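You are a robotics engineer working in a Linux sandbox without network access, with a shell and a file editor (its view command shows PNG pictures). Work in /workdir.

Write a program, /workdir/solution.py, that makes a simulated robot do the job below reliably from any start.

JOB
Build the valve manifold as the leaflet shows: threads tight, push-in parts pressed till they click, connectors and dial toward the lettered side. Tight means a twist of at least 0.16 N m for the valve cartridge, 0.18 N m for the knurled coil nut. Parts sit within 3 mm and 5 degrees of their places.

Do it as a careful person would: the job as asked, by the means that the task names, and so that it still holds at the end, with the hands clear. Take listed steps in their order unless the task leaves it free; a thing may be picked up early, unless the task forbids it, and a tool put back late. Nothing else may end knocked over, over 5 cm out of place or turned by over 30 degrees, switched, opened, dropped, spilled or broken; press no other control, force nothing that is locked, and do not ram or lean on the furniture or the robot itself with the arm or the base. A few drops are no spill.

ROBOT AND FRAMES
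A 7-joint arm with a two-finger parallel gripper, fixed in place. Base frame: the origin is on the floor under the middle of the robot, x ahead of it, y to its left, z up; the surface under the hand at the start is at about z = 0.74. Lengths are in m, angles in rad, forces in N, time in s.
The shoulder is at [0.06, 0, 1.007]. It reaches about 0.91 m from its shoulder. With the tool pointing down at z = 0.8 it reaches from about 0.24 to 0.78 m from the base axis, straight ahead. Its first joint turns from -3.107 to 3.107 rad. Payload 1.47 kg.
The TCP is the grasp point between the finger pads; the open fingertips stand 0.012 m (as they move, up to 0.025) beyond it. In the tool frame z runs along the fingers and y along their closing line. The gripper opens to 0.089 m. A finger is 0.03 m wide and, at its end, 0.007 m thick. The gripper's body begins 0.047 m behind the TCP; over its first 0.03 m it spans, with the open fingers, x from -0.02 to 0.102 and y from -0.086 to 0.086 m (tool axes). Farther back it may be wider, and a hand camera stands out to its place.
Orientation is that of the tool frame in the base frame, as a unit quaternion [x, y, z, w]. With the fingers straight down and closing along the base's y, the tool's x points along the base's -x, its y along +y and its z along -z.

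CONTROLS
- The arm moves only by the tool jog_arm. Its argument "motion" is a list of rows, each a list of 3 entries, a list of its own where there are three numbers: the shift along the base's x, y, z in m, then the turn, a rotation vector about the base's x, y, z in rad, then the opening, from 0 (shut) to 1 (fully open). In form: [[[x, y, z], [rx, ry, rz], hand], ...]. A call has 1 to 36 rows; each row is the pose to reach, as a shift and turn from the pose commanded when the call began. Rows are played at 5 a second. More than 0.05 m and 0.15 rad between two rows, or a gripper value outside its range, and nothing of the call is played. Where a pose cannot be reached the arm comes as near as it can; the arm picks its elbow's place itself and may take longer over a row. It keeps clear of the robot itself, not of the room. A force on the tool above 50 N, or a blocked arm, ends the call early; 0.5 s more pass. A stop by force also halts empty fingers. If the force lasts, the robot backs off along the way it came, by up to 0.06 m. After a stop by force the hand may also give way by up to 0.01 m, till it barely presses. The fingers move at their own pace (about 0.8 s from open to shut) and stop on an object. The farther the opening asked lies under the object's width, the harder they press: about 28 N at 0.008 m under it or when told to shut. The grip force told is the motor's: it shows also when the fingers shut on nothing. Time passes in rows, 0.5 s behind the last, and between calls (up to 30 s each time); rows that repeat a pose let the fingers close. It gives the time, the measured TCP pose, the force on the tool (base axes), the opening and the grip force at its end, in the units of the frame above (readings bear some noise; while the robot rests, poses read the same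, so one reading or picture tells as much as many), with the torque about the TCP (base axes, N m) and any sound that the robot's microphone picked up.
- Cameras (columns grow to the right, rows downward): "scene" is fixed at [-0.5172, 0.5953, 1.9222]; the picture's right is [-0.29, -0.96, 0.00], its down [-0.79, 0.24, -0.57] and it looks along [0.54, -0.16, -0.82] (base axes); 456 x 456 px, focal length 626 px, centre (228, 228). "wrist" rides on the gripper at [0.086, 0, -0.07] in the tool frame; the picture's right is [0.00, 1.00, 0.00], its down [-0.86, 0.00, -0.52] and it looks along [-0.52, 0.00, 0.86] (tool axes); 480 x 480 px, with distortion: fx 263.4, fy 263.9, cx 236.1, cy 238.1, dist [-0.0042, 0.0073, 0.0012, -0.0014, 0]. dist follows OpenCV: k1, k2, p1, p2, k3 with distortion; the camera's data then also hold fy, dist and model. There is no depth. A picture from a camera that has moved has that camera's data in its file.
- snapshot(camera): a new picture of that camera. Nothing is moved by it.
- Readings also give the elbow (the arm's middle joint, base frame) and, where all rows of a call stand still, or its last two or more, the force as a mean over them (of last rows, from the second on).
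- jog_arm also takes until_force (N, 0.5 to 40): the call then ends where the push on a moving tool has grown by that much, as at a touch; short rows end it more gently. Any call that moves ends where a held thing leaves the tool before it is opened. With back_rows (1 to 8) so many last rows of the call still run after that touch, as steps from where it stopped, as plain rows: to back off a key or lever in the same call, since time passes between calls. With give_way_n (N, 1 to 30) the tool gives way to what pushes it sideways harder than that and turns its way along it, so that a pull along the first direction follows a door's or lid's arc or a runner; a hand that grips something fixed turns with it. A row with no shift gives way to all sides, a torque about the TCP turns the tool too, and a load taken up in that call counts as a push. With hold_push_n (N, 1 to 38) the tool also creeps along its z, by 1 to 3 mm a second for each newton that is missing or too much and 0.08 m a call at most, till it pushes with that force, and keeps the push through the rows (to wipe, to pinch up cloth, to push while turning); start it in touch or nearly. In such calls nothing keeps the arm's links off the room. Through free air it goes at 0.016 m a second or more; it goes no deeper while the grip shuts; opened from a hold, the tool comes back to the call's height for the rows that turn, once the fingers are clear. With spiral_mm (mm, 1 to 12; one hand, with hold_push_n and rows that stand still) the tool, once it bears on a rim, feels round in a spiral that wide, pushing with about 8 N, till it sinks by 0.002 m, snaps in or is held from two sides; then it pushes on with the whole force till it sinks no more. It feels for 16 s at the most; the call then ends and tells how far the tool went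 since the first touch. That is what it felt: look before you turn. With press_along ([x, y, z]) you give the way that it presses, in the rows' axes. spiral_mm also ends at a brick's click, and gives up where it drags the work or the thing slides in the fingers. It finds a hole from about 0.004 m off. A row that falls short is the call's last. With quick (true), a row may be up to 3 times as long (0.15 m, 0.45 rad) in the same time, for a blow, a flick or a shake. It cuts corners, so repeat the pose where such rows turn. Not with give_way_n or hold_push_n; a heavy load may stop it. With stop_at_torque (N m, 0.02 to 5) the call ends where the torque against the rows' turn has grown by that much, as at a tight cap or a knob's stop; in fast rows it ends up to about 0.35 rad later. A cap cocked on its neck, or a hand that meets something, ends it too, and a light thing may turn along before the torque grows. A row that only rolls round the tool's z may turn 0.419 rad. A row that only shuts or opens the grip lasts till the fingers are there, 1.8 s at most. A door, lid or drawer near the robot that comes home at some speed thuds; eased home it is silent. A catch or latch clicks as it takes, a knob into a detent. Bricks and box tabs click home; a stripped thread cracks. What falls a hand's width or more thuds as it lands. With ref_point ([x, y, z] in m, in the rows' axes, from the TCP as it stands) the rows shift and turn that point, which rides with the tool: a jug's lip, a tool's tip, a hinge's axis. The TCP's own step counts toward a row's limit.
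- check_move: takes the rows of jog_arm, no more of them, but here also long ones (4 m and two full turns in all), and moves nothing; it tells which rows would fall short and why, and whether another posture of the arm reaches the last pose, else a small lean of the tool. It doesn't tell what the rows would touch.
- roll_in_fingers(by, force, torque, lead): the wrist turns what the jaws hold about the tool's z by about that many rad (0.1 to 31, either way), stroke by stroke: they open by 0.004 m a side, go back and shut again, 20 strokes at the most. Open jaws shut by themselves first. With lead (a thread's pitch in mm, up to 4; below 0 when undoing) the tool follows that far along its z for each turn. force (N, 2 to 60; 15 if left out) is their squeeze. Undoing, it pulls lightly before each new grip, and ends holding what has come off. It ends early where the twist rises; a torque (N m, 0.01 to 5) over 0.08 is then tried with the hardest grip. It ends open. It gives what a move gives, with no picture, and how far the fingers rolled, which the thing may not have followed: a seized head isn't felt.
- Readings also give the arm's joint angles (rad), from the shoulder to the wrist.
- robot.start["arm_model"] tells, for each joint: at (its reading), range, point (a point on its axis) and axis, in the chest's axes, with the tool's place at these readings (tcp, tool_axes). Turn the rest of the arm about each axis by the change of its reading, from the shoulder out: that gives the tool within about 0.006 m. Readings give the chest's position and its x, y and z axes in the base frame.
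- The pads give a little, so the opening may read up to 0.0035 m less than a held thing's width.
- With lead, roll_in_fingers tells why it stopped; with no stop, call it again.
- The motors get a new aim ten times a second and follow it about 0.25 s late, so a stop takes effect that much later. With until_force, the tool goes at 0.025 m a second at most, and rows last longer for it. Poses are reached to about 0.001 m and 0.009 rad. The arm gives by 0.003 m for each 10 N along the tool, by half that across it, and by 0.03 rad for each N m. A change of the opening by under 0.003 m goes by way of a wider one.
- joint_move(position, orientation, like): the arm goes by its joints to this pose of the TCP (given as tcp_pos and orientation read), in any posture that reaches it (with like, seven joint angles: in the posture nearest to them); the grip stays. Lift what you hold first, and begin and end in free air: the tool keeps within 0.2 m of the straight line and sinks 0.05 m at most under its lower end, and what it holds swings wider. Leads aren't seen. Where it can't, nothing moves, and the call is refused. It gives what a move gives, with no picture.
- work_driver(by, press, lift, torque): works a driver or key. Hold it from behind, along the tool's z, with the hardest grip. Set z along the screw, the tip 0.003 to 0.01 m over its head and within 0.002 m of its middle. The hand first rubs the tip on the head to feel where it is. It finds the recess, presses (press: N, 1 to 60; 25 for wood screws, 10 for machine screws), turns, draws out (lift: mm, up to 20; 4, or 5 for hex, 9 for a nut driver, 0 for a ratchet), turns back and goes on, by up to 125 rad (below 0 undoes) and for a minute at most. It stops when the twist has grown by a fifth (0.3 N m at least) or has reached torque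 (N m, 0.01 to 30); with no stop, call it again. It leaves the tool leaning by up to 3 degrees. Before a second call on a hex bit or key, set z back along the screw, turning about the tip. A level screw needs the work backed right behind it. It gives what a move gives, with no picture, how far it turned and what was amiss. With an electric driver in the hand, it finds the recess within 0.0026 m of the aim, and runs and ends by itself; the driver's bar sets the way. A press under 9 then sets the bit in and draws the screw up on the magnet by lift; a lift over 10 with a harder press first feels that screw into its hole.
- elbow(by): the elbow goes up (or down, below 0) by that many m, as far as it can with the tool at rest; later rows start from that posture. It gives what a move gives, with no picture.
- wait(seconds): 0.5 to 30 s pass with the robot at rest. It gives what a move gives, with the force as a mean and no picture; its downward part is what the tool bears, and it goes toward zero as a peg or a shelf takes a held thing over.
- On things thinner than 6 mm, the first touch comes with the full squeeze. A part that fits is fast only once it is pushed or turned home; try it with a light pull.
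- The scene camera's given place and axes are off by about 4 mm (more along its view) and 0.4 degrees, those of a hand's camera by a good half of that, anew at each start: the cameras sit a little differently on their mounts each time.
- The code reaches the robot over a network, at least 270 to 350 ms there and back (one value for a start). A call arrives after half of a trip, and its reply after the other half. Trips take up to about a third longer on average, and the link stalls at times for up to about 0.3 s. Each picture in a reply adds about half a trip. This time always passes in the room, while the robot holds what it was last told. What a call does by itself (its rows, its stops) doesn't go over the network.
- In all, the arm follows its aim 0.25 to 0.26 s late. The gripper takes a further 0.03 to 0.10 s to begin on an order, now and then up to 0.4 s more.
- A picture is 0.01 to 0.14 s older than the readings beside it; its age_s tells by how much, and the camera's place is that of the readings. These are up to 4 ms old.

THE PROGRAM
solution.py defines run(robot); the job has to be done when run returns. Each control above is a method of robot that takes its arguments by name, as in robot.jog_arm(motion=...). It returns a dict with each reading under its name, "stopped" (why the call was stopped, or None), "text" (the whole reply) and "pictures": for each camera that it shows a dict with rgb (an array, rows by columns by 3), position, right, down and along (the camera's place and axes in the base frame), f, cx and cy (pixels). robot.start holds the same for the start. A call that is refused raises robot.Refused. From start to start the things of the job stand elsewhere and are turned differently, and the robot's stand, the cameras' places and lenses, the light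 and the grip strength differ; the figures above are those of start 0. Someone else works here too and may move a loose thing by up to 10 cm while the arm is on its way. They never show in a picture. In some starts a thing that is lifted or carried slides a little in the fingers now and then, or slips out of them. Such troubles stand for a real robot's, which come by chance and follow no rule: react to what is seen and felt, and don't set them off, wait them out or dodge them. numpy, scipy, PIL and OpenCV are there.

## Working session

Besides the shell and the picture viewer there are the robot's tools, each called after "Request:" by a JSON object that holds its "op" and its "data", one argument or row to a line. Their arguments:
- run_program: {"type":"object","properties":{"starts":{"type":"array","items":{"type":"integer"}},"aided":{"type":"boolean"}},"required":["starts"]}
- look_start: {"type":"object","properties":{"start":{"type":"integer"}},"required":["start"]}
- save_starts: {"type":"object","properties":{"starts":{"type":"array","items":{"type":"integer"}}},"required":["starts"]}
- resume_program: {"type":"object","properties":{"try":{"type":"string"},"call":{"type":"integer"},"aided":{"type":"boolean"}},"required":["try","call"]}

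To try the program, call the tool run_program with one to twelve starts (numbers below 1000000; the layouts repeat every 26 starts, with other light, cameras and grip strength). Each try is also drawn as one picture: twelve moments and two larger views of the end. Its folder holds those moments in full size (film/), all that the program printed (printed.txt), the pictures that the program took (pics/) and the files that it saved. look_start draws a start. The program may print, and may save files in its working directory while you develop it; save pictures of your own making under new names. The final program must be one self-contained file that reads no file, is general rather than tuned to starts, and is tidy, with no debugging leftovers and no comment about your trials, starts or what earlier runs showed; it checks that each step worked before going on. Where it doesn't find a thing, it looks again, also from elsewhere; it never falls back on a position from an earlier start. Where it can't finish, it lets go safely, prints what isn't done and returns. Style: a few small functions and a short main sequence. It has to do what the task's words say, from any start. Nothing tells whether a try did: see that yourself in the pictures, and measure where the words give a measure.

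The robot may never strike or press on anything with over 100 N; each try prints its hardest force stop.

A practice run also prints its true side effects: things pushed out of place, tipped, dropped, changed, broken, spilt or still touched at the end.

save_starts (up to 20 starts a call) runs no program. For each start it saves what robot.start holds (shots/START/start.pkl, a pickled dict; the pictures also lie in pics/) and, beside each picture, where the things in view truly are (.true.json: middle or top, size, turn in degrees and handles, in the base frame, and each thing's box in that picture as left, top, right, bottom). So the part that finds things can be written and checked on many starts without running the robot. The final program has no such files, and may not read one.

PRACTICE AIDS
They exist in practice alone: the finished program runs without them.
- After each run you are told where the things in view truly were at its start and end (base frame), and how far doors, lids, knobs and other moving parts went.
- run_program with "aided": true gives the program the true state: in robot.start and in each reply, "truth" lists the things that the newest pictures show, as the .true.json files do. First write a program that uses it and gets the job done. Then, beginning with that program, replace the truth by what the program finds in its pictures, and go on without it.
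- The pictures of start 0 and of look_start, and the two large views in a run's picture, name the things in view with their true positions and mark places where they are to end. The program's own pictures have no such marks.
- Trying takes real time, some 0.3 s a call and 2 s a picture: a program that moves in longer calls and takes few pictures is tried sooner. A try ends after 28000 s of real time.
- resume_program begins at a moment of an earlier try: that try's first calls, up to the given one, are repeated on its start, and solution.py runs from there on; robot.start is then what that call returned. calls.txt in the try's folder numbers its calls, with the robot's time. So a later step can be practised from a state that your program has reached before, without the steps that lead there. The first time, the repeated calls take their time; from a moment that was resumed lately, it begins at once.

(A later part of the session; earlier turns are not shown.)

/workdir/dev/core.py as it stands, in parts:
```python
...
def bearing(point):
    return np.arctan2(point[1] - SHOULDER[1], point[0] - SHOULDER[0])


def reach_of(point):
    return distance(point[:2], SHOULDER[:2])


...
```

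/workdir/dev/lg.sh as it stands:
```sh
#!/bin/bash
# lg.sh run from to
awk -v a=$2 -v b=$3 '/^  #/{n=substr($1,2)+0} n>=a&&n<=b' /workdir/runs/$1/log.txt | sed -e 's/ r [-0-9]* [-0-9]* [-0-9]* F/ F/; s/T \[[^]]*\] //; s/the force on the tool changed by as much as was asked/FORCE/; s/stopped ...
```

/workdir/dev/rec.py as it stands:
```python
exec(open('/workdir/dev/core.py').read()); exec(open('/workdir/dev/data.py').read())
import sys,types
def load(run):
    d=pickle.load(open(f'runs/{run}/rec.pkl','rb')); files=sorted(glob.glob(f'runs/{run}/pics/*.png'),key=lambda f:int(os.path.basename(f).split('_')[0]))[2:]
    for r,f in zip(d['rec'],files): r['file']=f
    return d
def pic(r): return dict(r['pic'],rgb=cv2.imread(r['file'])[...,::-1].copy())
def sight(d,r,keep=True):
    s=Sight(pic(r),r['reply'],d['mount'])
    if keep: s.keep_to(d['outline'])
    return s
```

View /workdir/start0/pics/000_scene.png

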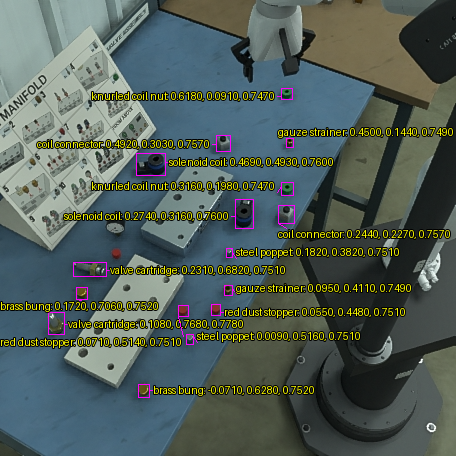

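```bash
cd /workdir; ls runs; cat dev/ed.py; grep -n "TROUBLE\|PICK\|PUT\|FIT\|SEARCH" runs/018_start115/log.txt | cut -c1-200; dev/lg.sh 018_start115 95 175 190
```

```text
002_start1
004_start0
005_start0
006_start0
007_start0
008_start1
008_start11
008_start13
008_start15
008_start17
008_start18
008_start2
008_start21
008_start24
008_start4
008_start7
008_start9
009_start4
010_start4
011_start4
012_start4
013_start4
014_start4
015_start13
015_start18
015_start2
015_start4
016_start13
017_start104
017_start106
017_start107
017_start109
017_start110
017_start112
018_start105
018_start115
018_start120
018_start128
def sub(path, old, new):
    path='/workdir/dev/'+path
    s=open(path).read(); assert s.count(old)==1,(path,old,s.count(old)); open(path,'w').write(s.replace(old,new))
45:FIT strainer 5
54:PICK strainer(0.2519 0.1859 0.749 yaw 8 tilt 0) width 0.016399999999999998 play 0.006 lean -0.20 to strainer(0.4400 0.1200 0.749 yaw -42 tilt 0)
63:PUT strainer(0.4400 0.1200 0.749 yaw -42 tilt 0)
79:PICK strainer(0.4408 0.1186 0.749 yaw 4 tilt 0) width 0.016399999999999998 play 0.006 lean 0.00 to strainer(0.3564 0.4387 0.784 yaw 45 tilt 0)
101:FIT strainer 6
114:PICK strainer(0.7091 0.1171 0.749 yaw 62 tilt 0) width 0.016399999999999998 play 0.006 lean 0.00 to strainer(0.4101 0.3852 0.784 yaw 90 tilt 0)
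137:FIT cartridge 5
147:PICK cartridge(0.1557 0.4046 0.778 yaw -172 tilt 0) width 0.026 play 0.006 lean 0.00 to cartridge(0.3565 0.4385 0.804 yaw 180 tilt 0)
157:TROUBLE the part slipped in the fingers
158:PUT cartridge(0.1557 0.4046 0.778 yaw -172 tilt 0)
178:SEARCH coil(0.5916 0.1455 0.760 yaw -63 tilt 0) coil(0.3613 0.2155 0.760 yaw 95 tilt 0) gauge(0.1771 0.3354 0.773 yaw 173 tilt 0) connector(0.5257 0.4592 0.757 yaw 59 tilt 0) cartridge(0.1546 0.40
179:FIT cartridge 5
189:PICK cartridge(0.1544 0.4041 0.778 yaw 129 tilt 0) width 0.026 play 0.006 lean 0.00 to cartridge(0.3565 0.4385 0.804 yaw 120 tilt 0)
199:TROUBLE the part slipped in the fingers
215:SEARCH coil(0.5916 0.1458 0.760 yaw -63 tilt 0) coil(0.3616 0.2158 0.760 yaw 96 tilt 0) cartridge(0.1280 0.4678 0.751 yaw 20 tilt 99) gauge(0.1767 0.3357 0.773 yaw 176 tilt 0) connector(0.5256 0.4
216:FIT cartridge 5
229:PICK cartridge(0.2897 0.7704 0.778 yaw 87 tilt 0) width 0.026 play 0.006 lean 0.60 to cartridge(0.5400 0.0000 0.778 yaw 60 tilt 0)
238:PUT cartridge(0.5400 0.0000 0.778 yaw 60 tilt 0)
240:TROUBLE the part slipped in the fingers
257:SEARCH coil(0.5911 0.1458 0.760 yaw -63 tilt 0) coil(0.3615 0.2155 0.760 yaw 96 tilt 0) cartridge(0.3048 0.6992 0.751 yaw -161 tilt 99) cartridge(0.1284 0.4668 0.751 yaw 20 tilt 99) gauge(0.1775 0
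258:FIT cartridge 5
268:PICK stopper(0.0909 0.3964 0.751 yaw 62 tilt 0) width 0.0188 play 0.006 lean 0.00 to stopper(0.6400 -0.1000 0.751 yaw -70 tilt 0)
277:PUT stopper(0.6400 -0.1000 0.751 yaw -70 tilt 0)
295:TROUBLE the fingers cannot get at the cartridge
311:SEARCH coil(0.5917 0.1455 0.760 yaw -63 tilt 0) coil(0.3617 0.2157 0.760 yaw 96 tilt 0) cartridge(0.3052 0.6989 0.751 yaw -162 tilt 99) cartridge(0.1276 0.4678 0.751 yaw 19 tilt 99) gauge(0.1769 0
312:FIT cartridge 5
322:TROUBLE the fingers cannot get at the cartridge
338:SEARCH coil(0.5914 0.1453 0.760 yaw -63 tilt 0) coil(0.3609 0.2154 0.760 yaw 96 tilt 0) cartridge(0.3053 0.6990 0.751 yaw -161 tilt 99) cartridge(0.1278 0.4678 0.751 yaw 18 tilt 99) gauge(0.1774 0
339:FIT cartridge 5
349:TROUBLE the fingers cannot get at the cartridge
  #95 picture look<look_over<look_at_block<follow_block
BLOCK moved 0.4 -0.3 -0.03 block(0.3918 0.3636 0.761 yaw -45 tilt 0) 
  #96  195.2 travel [0.4086, 0.3831, 0.9302] e -1.6 -1.7 0.2 F [1.0, 0.5, -0.2] w 0.017 27.2  
  #97  196.7 travel [0.4095, 0.3832, 0.8567] e -0.7 -1.6 -0.2 F [0.0, -0.2, 1.5] w 0.017 27.1  
  #98 picture look<fit
  #99  200.0 feel_to<feel_in<fit [0.4104, 0.3839, 0.822] e 0.2 -0.9 1.1 F [0.1, 0.1, -0.5] w 0.017 27.1  
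  #100  201.4 feel_to<feel_in<fit [0.4103, 0.3854, 0.8102] e 0.4 -0.2 0.3 F [0.3, -1.2, -0.6] w 0.017 27.3  
  #101  202.7 grip<drop_in<fit [0.4106, 0.3857, 0.8105] e 0.7 0.1 0.6 F [-0.18, 0.15, -0.01] w 0.0316 0.1  
  #102  203.9 go<drop_in<fit [0.4103, 0.3845, 0.8136] e 0.1 -0.3 0.2 F [-0.1, -0.4, -0.2] w 0.0316 0.0  
  #103  205.3 grip<drop_in<fit [0.4103, 0.3846, 0.8136] e 0.1 -0.2 0.2 F [0.0, -0.02, 0.11] w 0.0002 21.8  
DONE strainer 6 cpu 2.8
FIT cartridge 5
  #104  207.6 travel [0.4107, 0.3833, 0.9285] e 0.5 -1.5 -1.5 F [-0.5, -0.9, 0.5] w 0.0002 22.3  
  #105  210.7 swing<travel<look<inspect [0.155, 0.4045, 0.9293] e -0.3 -0.1 -0.7 F [0.5, -0.5, -0.5] w 0.0002 21.4  
  #106  212.1 travel [0.1546, 0.4048, 0.8873] e -0.7 0.2 -0.7 F [-0.3, -0.3, 1.0] w 0.0002 22.4  
  #107 picture look<inspect<find<fetch
  #108  214.1 travel [0.1559, 0.4035, 0.9295] e 0.6 -1.1 -0.5 F [0.8, -0.6, -0.5] w 0.0002 22.2  
  #109  220.3 swing<travel<look<inspect [0.1552, 0.4045, 0.9296] e -0.1 -0.1 -0.4 F [0.1, -0.7, -0.6] w 0.0002 22.0  
  #110  221.8 travel [0.155, 0.4047, 0.8883] e -0.3 0.1 0.3 F [0.1, 0.7, -0.3] w 0.0002 22.0  
  #111 picture look<inspect<find<fetch
INSPECT cartridge(0.1553 0.4046 0.778 yaw 127 tilt 0) 2 -> cartridge(0.1557 0.4046 0.778 yaw -172 tilt 0) true [0.156, 0.405, 0.778] yaw -112.0 tilt 0 err -0.3 -0.4
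PICK cartridge(0.1557 0.4046 0.778 yaw -172 tilt 0) width 0.026 play 0.006 lean 0.00 to cartridge(0.3565 0.4385 0.804 yaw 180 tilt 0)
  #112  225.5 grip<pick<fetch [0.155, 0.4047, 0.8884] e -0.3 0.1 0.4 F [0.03, 0.03, 0.09] w 0.0408 0.1  
  #113  226.8 travel [0.1554, 0.4039, 0.9317] e 0.1 -0.7 1.7 F [-0.5, 0.2, -0.7] w 0.0408 0.1  
  #114  230.8 swing<travel<look<pick [0.1558, 0.4045, 0.9293] e 0.1 -0.1 -0.7 F [-0.4, 0.6, 0.7] w 0.0408 0.0  
  #115  232.6 travel [0.1556, 0.4052, 0.8425] e -0.1 0.6 -1.9 F [0.2, 1.1, 0.0] w 0.0408 0.1  
  #116 picture look<pick<fetch<fit
  #117  236.9 feel_to<pick<fetch [0.1556, 0.405, 0.7838] e 0.3 0.5 -0.6 F [-0.2, 0.0, 0.2] w 0.0408 0.0  
  #118  238.3 grip<pick<fetch [0.1555, 0.4049, 0.7839] e 0.2 0.4 -0.5 F [-0.03, -0.11, 0.45] w 0.0259 26.9  
  #119  240.7 feel_to<pick<fetch [0.1551, 0.4041, 0.7988] e -0.2 -0.4 -0.6 F [-0.5, 0.1, -0.6] w 0.014 27.0  
  #120  242.3 travel [0.1546, 0.4045, 0.9306] e -0.7 -0.0 0.6 F [0.2, -0.4, -1.5] w 0.014 26.2  
TROUBLE the part slipped in the fingers
PUT cartridge(0.1557 0.4046 0.778 yaw -172 tilt 0)
  #121  244.0 travel [0.1561, 0.4039, 0.8453] e 0.2 -1.1 1.4 F [0.0, 0.7, -0.9] w 0.014 27.7  
  #122  247.2 feel_to<put_down<recover [0.1552, 0.4051, 0.797] e -0.7 0.1 14.1 F [-0.9, -0.5, -0.3] w 0.014 27.2 row 12: FORCE 
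  #123  248.7 grip<put_down<recover [0.1552, 0.4051, 0.797] e 0.0 0.0 0.0 F [-0.2, -0.04, 0.08] w 0.0411 0.0  
  #124  250.9 go<rise<put_down [0.1559, 0.4054, 0.857] e 0.7 0.3 0.0 F [-0.3, -0.1, 0.2] w 0.0411 0.1  
  #125  252.1 travel [0.1564, 0.4038, 0.9289] e 1.2 -1.3 -1.2 F [-0.6, 0.7, -0.3] w 0.0411 0.0  
  #126  254.4 swing<travel<look<look_over [0.0117, 0.5965, 1.0211] e 0.1 0.4 -0.9 F [-0.3, 0.5, 0.5] w 0.0411 0.1  
  #127 picture look<look_over<sweep<search
  #128  256.8 travel [0.1129, 0.5799, 1.0227] e -0.3 0.8 0.7 F [0.5, 0.5, 0.2] w 0.0411 0.0  
  #129 picture look<look_over<sweep<search
  #130  259.0 swing<travel<look<look_over [0.2337, 0.5022, 1.0222] e 0.2 -0.0 0.2 F [0.3, 0.5, 0.6] w 0.0411 0.1  
  #131 picture look<look_over<sweep<search
  #132  262.0 swing<travel<look<look_over [0.349, 0.3867, 1.0219] e -1.1 1.2 -0.1 F [0.4, 1.1, 0.3] w 0.0411 0.1  
  #133 picture look<look_over<sweep<search
  #134  264.4 swing<travel<look<look_over [0.466, 0.2689, 1.0219] e -0.7 0.1 -0.1 F [-0.2, 0.2, -0.4] w 0.0411 0.0  
  #135 picture look<look_over<sweep<search
  #136  267.0 swing<travel<look<look_over [0.5825, 0.1529, 1.0218] e -0.8 0.8 -0.2 F [0.9, 0.0, -0.3] w 0.0411 0.0  
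  #137 picture look<look_over<sweep<search
  #138  269.8 swing<travel<look<look_over [0.6404, 0.0325, 1.0216] e 0.3 0.5 -0.4 F [-0.2, 0.4, -0.7] w 0.0411 0.0  
  #139 picture look<look_over<sweep<search
SEARCH coil(0.5916 0.1455 0.760 yaw -63 tilt 0) coil(0.3613 0.2155 0.760 yaw 95 tilt 0) gauge(0.1771 0.3354 0.773 yaw 173 tilt 0) connector(0.5257 0.4592 0.757 yaw 59 tilt 0) cartridge(0.154
FIT cartridge 5
  #140  302.8 swing<travel<look<inspect [0.4494, 0.3255, 0.983] e 0.8 -0.5 -0.6 F [-0.4, 0.4, 0.7] w 0.0411 0.1  
  #141  305.3 swing<travel<look<inspect [0.1552, 0.4045, 0.9308] e 0.6 1.0 0.8 F [0.7, 1.3, -0.1] w 0.0411 0.0  
  #142  307.5 travel [0.155, 0.4036, 0.8887] e 0.4 0.1 0.7 F [-0.6, 0.0, 0.3] w 0.0411 0.1  
  #143 picture look<inspect<find<fetch
  #144  309.6 travel [0.1547, 0.4034, 0.9311] e 0.1 -0.1 1.1 F [-0.6, 0.3, -0.7] w 0.0411 0.0  
  #145  315.8 swing<travel<look<inspect [0.1549, 0.4039, 0.9298] e 0.3 0.4 -0.2 F [0.1, 0.9, 1.1] w 0.0411 0.1  
  #146  317.3 travel [0.1548, 0.4042, 0.8875] e 0.2 0.7 -0.5 F [-0.1, 0.1, 0.3] w 0.0411 0.2  
  #147 picture look<inspect<find<fetch
INSPECT cartridge(0.1546 0.4035 0.778 yaw 123 tilt 0) 2 -> cartridge(0.1544 0.4041 0.778 yaw 129 tilt 0) true [0.155, 0.404, 0.778] yaw -111.0 tilt 0 err -0.6 0.1
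PICK cartridge(0.1544 0.4041 0.778 yaw 129 tilt 0) width 0.026 play 0.006 lean 0.00 to cartridge(0.3565 0.4385 0.804 yaw 120 tilt 0)
  #148  321.1 grip<pick<fetch [0.1548, 0.4043, 0.8877] e 0.2 0.8 -0.3 F [-0.3, 0.07, 0.16] w 0.0411 0.1  
  #149  322.4 travel [0.1541, 0.4018, 0.9297] e -0.5 -1.7 -0.3 F [0.3, 0.0, 0.5] w 0.0411 0.0  
  #150  326.5 swing<travel<look<pick [0.1545, 0.4043, 0.9301] e 0.1 0.2 0.1 F [0.0, -0.1, 0.2] w 0.0411 0.1  
  #151  328.1 travel [0.1529, 0.4047, 0.8447] e -1.5 0.6 0.3 F [0.2, 0.5, 0.5] w 0.0411 0.1  
  #152 picture look<pick<fetch<fit
  #153  332.3 feel_to<pick<fetch [0.1543, 0.4037, 0.7852] e -0.1 -0.4 0.8 F [-0.3, -0.5, 0.6] w 0.0411 0.1  
  #154  333.8 grip<pick<fetch [0.1542, 0.4035, 0.7851] e -0.2 -0.6 0.7 F [0.15, 0.01, 0.13] w 0.026 26.6  
  #155  335.4 feel_to<pick<fetch [0.1545, 0.404, 0.8002] e 0.1 -0.1 0.8 F [-0.5, 0.2, -0.7] w 0.026 27.0  
  #156  337.1 travel [0.1533, 0.4045, 0.93] e -1.1 0.4 0.0 F [0.1, 0.7, -0.2] w 0.0001 16.2  
TROUBLE the part slipped in the fingers
  #157  338.1 swing<travel<look<look_over [0.1535, 0.4046, 0.9297] e 141.9 -191.5 -92.3 F [0.3, -0.2, -0.4] w 0.0001 15.8 the held thing left the tool 
  #158  340.9 travel [0.0105, 0.5945, 1.0209] e -1.1 -1.6 -1.1 F [1.1, -0.1, 0.2] w 0.0001 15.6  
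  #159 picture look<look_over<sweep<search
  #160  343.3 travel [0.1126, 0.5813, 1.0224] e -0.6 2.2 0.4 F [0.0, -0.1, -0.3] w 0.0001 16.0  
  #161 picture look<look_over<sweep<search
  #162  346.1 swing<travel<look<look_over [0.2329, 0.5029, 1.0218] e -0.6 0.7 -0.2 F [0.8, -0.4, 0.0] w 0.0001 16.2  
  #163 picture look<look_over<sweep<search
  #164  349.0 swing<travel<look<look_over [0.35, 0.3858, 1.0224] e -0.1 0.3 0.4 F [0.2, 0.2, 0.3] w 0.0001 15.9  
  #165 picture look<look_over<sweep<search
  #166  351.9 swing<travel<look<look_over [0.4655, 0.2702, 1.0222] e -1.2 1.4 0.2 F [0.5, 0.8, 1.3] w 0.0001 16.3  
  #167 picture look<look_over<sweep<search
  #168  354.2 swing<travel<look<look_over [0.5829, 0.1532, 1.0226] e -0.4 1.1 0.6 F [0.0, 0.7, 0.4] w 0.0001 16.4  
  #169 picture look<look_over<sweep<search
  #170  356.3 swing<travel<look<look_over [0.6396, 0.0332, 1.0224] e -0.5 1.2 0.4 F [-0.8, -1.1, 0.4] w 0.0001 15.5  
  #171 picture look<look_over<sweep<search
SEARCH coil(0.5916 0.1458 0.760 yaw -63 tilt 0) coil(0.3616 0.2158 0.760 yaw 96 tilt 0) cartridge(0.1280 0.4678 0.751 yaw 20 tilt 99) gauge(0.1767 0.3357 0.773 yaw 176 tilt 0) connector(0.52
FIT cartridge 5
  #172  390.6 swing<travel<look<inspect [0.5338, 0.3751, 0.978] e 0.1 -0.3 0.3 F [0.2, 0.2, 0.1] w 0.0001 16.1  
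  #173  393.6 swing<travel<look<inspect [0.2315, 0.5748, 0.9492] e 0.2 -0.2 0.0 F [0.2, -0.1, -0.6] w 0.0001 16.3  
  #174  396.0 travel [0.2755, 0.7211, 0.9508] e 1.2 1.5 1.6 F [-0.1, 1.2, 0.0] w 0.0001 15.8  
  #175  397.4 travel [0.2753, 0.7205, 0.8747] e 1.0 0.9 0.2 F [-0.5, 0.6, -0.8] w 0.0001 15.9  
```

```bash
cd /workdir; cat dev/t16.py; for r in 017_start109 017_start110 017_start112 018_start115 018_start120 018_start105; do echo $r; python dev/t16.py $r 2>&1 | cut -c1-1500; grep "TROUBLE" runs/$r/log.txt | sort | uniq -c; done
```

```text
exec(open('/workdir/dev/rec.py').read())
for run in sys.argv[1:]:
    d=load(run); print(run,end=': ')
    for r in d['rec']:
        if r['truth'] and r['who']=='look<fit':
            k=r['step'][0]; t=tool_pose(r['reply']); th=Thing(k,t@np.linalg.inv(r['hold']))
            c=[u for u in r['truth'] if u['name'].endswith(k)]
            if c:
                u=min(c,key=lambda u:distance(u['centre'],th.middle)); e=1000*(u['centre']-th.middle)@t[:3,:3]
                if abs(e).max()>1.2 or u['tilt']>1: print(f"#{r['n']}",k[:5],e.round(1),'tilt',u['tilt'],end='; ')
                else: print('.',end='')
    print()
017_start109
017_start109: .#81 strai [-0.  -0.7 -2.1] tilt 0; #134 cartr [1.6 0.2 4.1] tilt 0; #496 cartr [-6.4 -1.6 28.1] tilt 0; 
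      3 TROUBLE a move fell short
      2 TROUBLE the cartridge does not get tight
      1 TROUBLE the part is no longer where it was
017_start110
017_start110: #51 strai [-1.2 -0.   0.1] tilt 0; .#166 cartr [-0.1 -0.1  3.2] tilt 0; 
      2 TROUBLE a move fell short
      1 TROUBLE no cartridge is found
      1 TROUBLE the cartridge does not get tight
      2 TROUBLE the part does not come with the fingers
      1 TROUBLE the part slipped out of the fingers
017_start112
017_start112: ...#321 cartr [30.5  0.1 -9.7] tilt 72; 
      3 TROUBLE a move fell short
      1 TROUBLE something is in the way of the fingers
      1 TROUBLE the cartridge does not get tight
      1 TROUBLE the cartridge does not meet its thread
      1 TROUBLE the part does not come with the fingers
018_start115
018_start115: ..
      3 TROUBLE the fingers cannot get at the cartridge
      3 TROUBLE the part slipped in the fingers
018_start120
018_start120: 
018_start105
018_start105: .........#306 stopp [ 12.8 -43.2  48.6] tilt 0; .#368 coil [ 1.3 -0.2  0.2] tilt 0; .
      6 TROUBLE the coil does not sit square
```

```bash
cd /workdir; ls shots | tr '\n' ' '; cat > dev/t23.py <<'E'
exec(open('/workdir/dev/core.py').read())
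import json,glob
for s in range(26):
    T={}
    for f in glob.glob(f'shots/{s}/pics/*.true.json'):
        d=json.load(open(f)); d=d if isinstance(d,list) else d.get('things',d)
        for u in d: T[(u['name'],tuple(u['centre']))]=u
    out=[]
    for (n,c),u in T.items():
        if any(k in n for k in('block','manifold','leaflet','rack')): out.append('%s r %.2f b %.2f yaw %s'%(n[-8:],reach_of(c),bearing(c),u.get('yaw')))
    print(s,len(T),out)
E
python dev/t23.py; grep -h "roll<" runs/015_start13/log.txt runs/018_start105/log.txt runs/018_start128/log.txt | cut -c1-420
```

```text
0 1 10 11 12 13 14 15 16 17 18 19 2 20 21 22 23 24 25 26 27 28 29 3 30 31 32 33 34 35 36 37 38 39 4 5 6 7 8 9 0 16 []
1 16 []
2 16 []
3 16 []
4 16 []
5 16 []
6 16 []
7 16 []
8 16 []
9 16 []
10 16 []
11 16 []
12 16 []
13 16 []
14 16 []
15 16 []
16 16 []
17 16 []
18 16 []
19 16 []
20 16 []
21 16 []
22 16 []
23 16 []
24 16 []
25 16 []
  #106  296.5 roll<screw_home<fit [0.5632, 0.158, 0.8111] e 0.0 0.0 0.0 r 0 0 0 F [0.12, 0.08, -0.2] T [-0.03, 0.0, -0.02] w 0.0402 0.1 the twist at the wrist rose to the torque asked for {'fingers rolled': 18.169, 'strokes': 8}
  #113  318.6 roll<screw_home<fit [0.5628, 0.1578, 0.8124] e 0.0 0.0 0.0 r 0 0 0 F [0.21, 0.16, -0.21] T [0.02, -0.02, 0.01] w 0.0407 0.1 the twist at the wrist rose to the torque asked for {'fingers rolled': 0.0, 'strokes': 2}
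  #172  499.6 roll<screw_home<fit [0.5624, 0.0826, 0.8109] e 0.0 0.0 0.0 r 0 0 0 F [-0.09, 0.05, -0.02] T [0.02, -0.01, 0.02] w 0.0406 0.1 the twist at the wrist rose to the torque asked for {'fingers rolled': 18.343, 'strokes': 8}
  #543 1263.3 roll<screw_home<fit [0.563, 0.1577, 0.8649] e 0.0 0.0 0.0 r 0 0 0 F [0.01, 0.22, 0.1] T [-0.02, 0.02, 0.01] w 0.0421 0.0  {'fingers rolled': 18.5, 'strokes': 7}
  #545 1332.0 roll<screw_home<fit [0.5631, 0.1576, 0.8614] e 0.0 0.0 0.0 r 0 0 0 F [0.09, -0.07, 0.04] T [-0.02, 0.01, 0.0] w 0.0425 0.1 the twist at the wrist rose to the torque asked for {'fingers rolled': 13.945, 'strokes': 7}
  #574 1440.8 roll<screw_home<fit [0.5623, 0.0815, 0.8659] e 0.0 0.0 0.0 r 0 0 0 F [0.03, 0.08, -0.07] T [0.0, 0.0, 0.0] w 0.0415 0.1  {'fingers rolled': 18.675, 'strokes': 7}
  #576 1507.9 roll<screw_home<fit [0.5622, 0.0818, 0.8614] e 0.0 0.0 0.0 r 0 0 0 F [0.12, 0.33, 0.05] T [-0.01, 0.03, -0.01] w 0.0412 0.0 the twist at the wrist rose to the torque asked for {'fingers rolled': 13.509, 'strokes': 7}
  #101  271.7 roll<screw_home<fit [0.3925, 0.4745, 0.8112] e 0.0 0.0 0.0 r 0 0 0 F [0.01, 0.2, -0.08] T [-0.02, 0.0, 0.0] w 0.0399 0.1 the twist at the wrist rose to the torque asked for {'fingers rolled': 18.169, 'strokes': 8}
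  #136  394.1 roll<screw_home<fit [0.4459, 0.4211, 0.8097] e 0.0 0.0 0.0 r 0 0 0 F [0.22, -0.09, 0.13] T [0.01, 0.04, 0.01] w 0.0398 0.2 the twist at the wrist rose to the torque asked for {'fingers rolled': 18.169, 'strokes': 8}
  #101  266.0 roll<screw_home<fit [0.3219, 0.4746, 0.8116] e 0.0 0.0 0.0 r 0 0 0 F [0.18, 0.03, -0.17] T [-0.02, -0.01, 0.03] w 0.0402 0.1 the twist at the wrist rose to the torque asked for {'fingers rolled': 18.169, 'strokes': 8}
  #159  435.6 roll<screw_home<fit [0.3756, 0.4202, 0.8103] e 0.0 0.0 0.0 r 0 0 0 F [0.14, 0.11, -0.07] T [0.0, -0.02, -0.01] w 0.0403 0.0 the twist at the wrist rose to the torque asked for {'fingers rolled': 18.343, 'strokes': 8}
```

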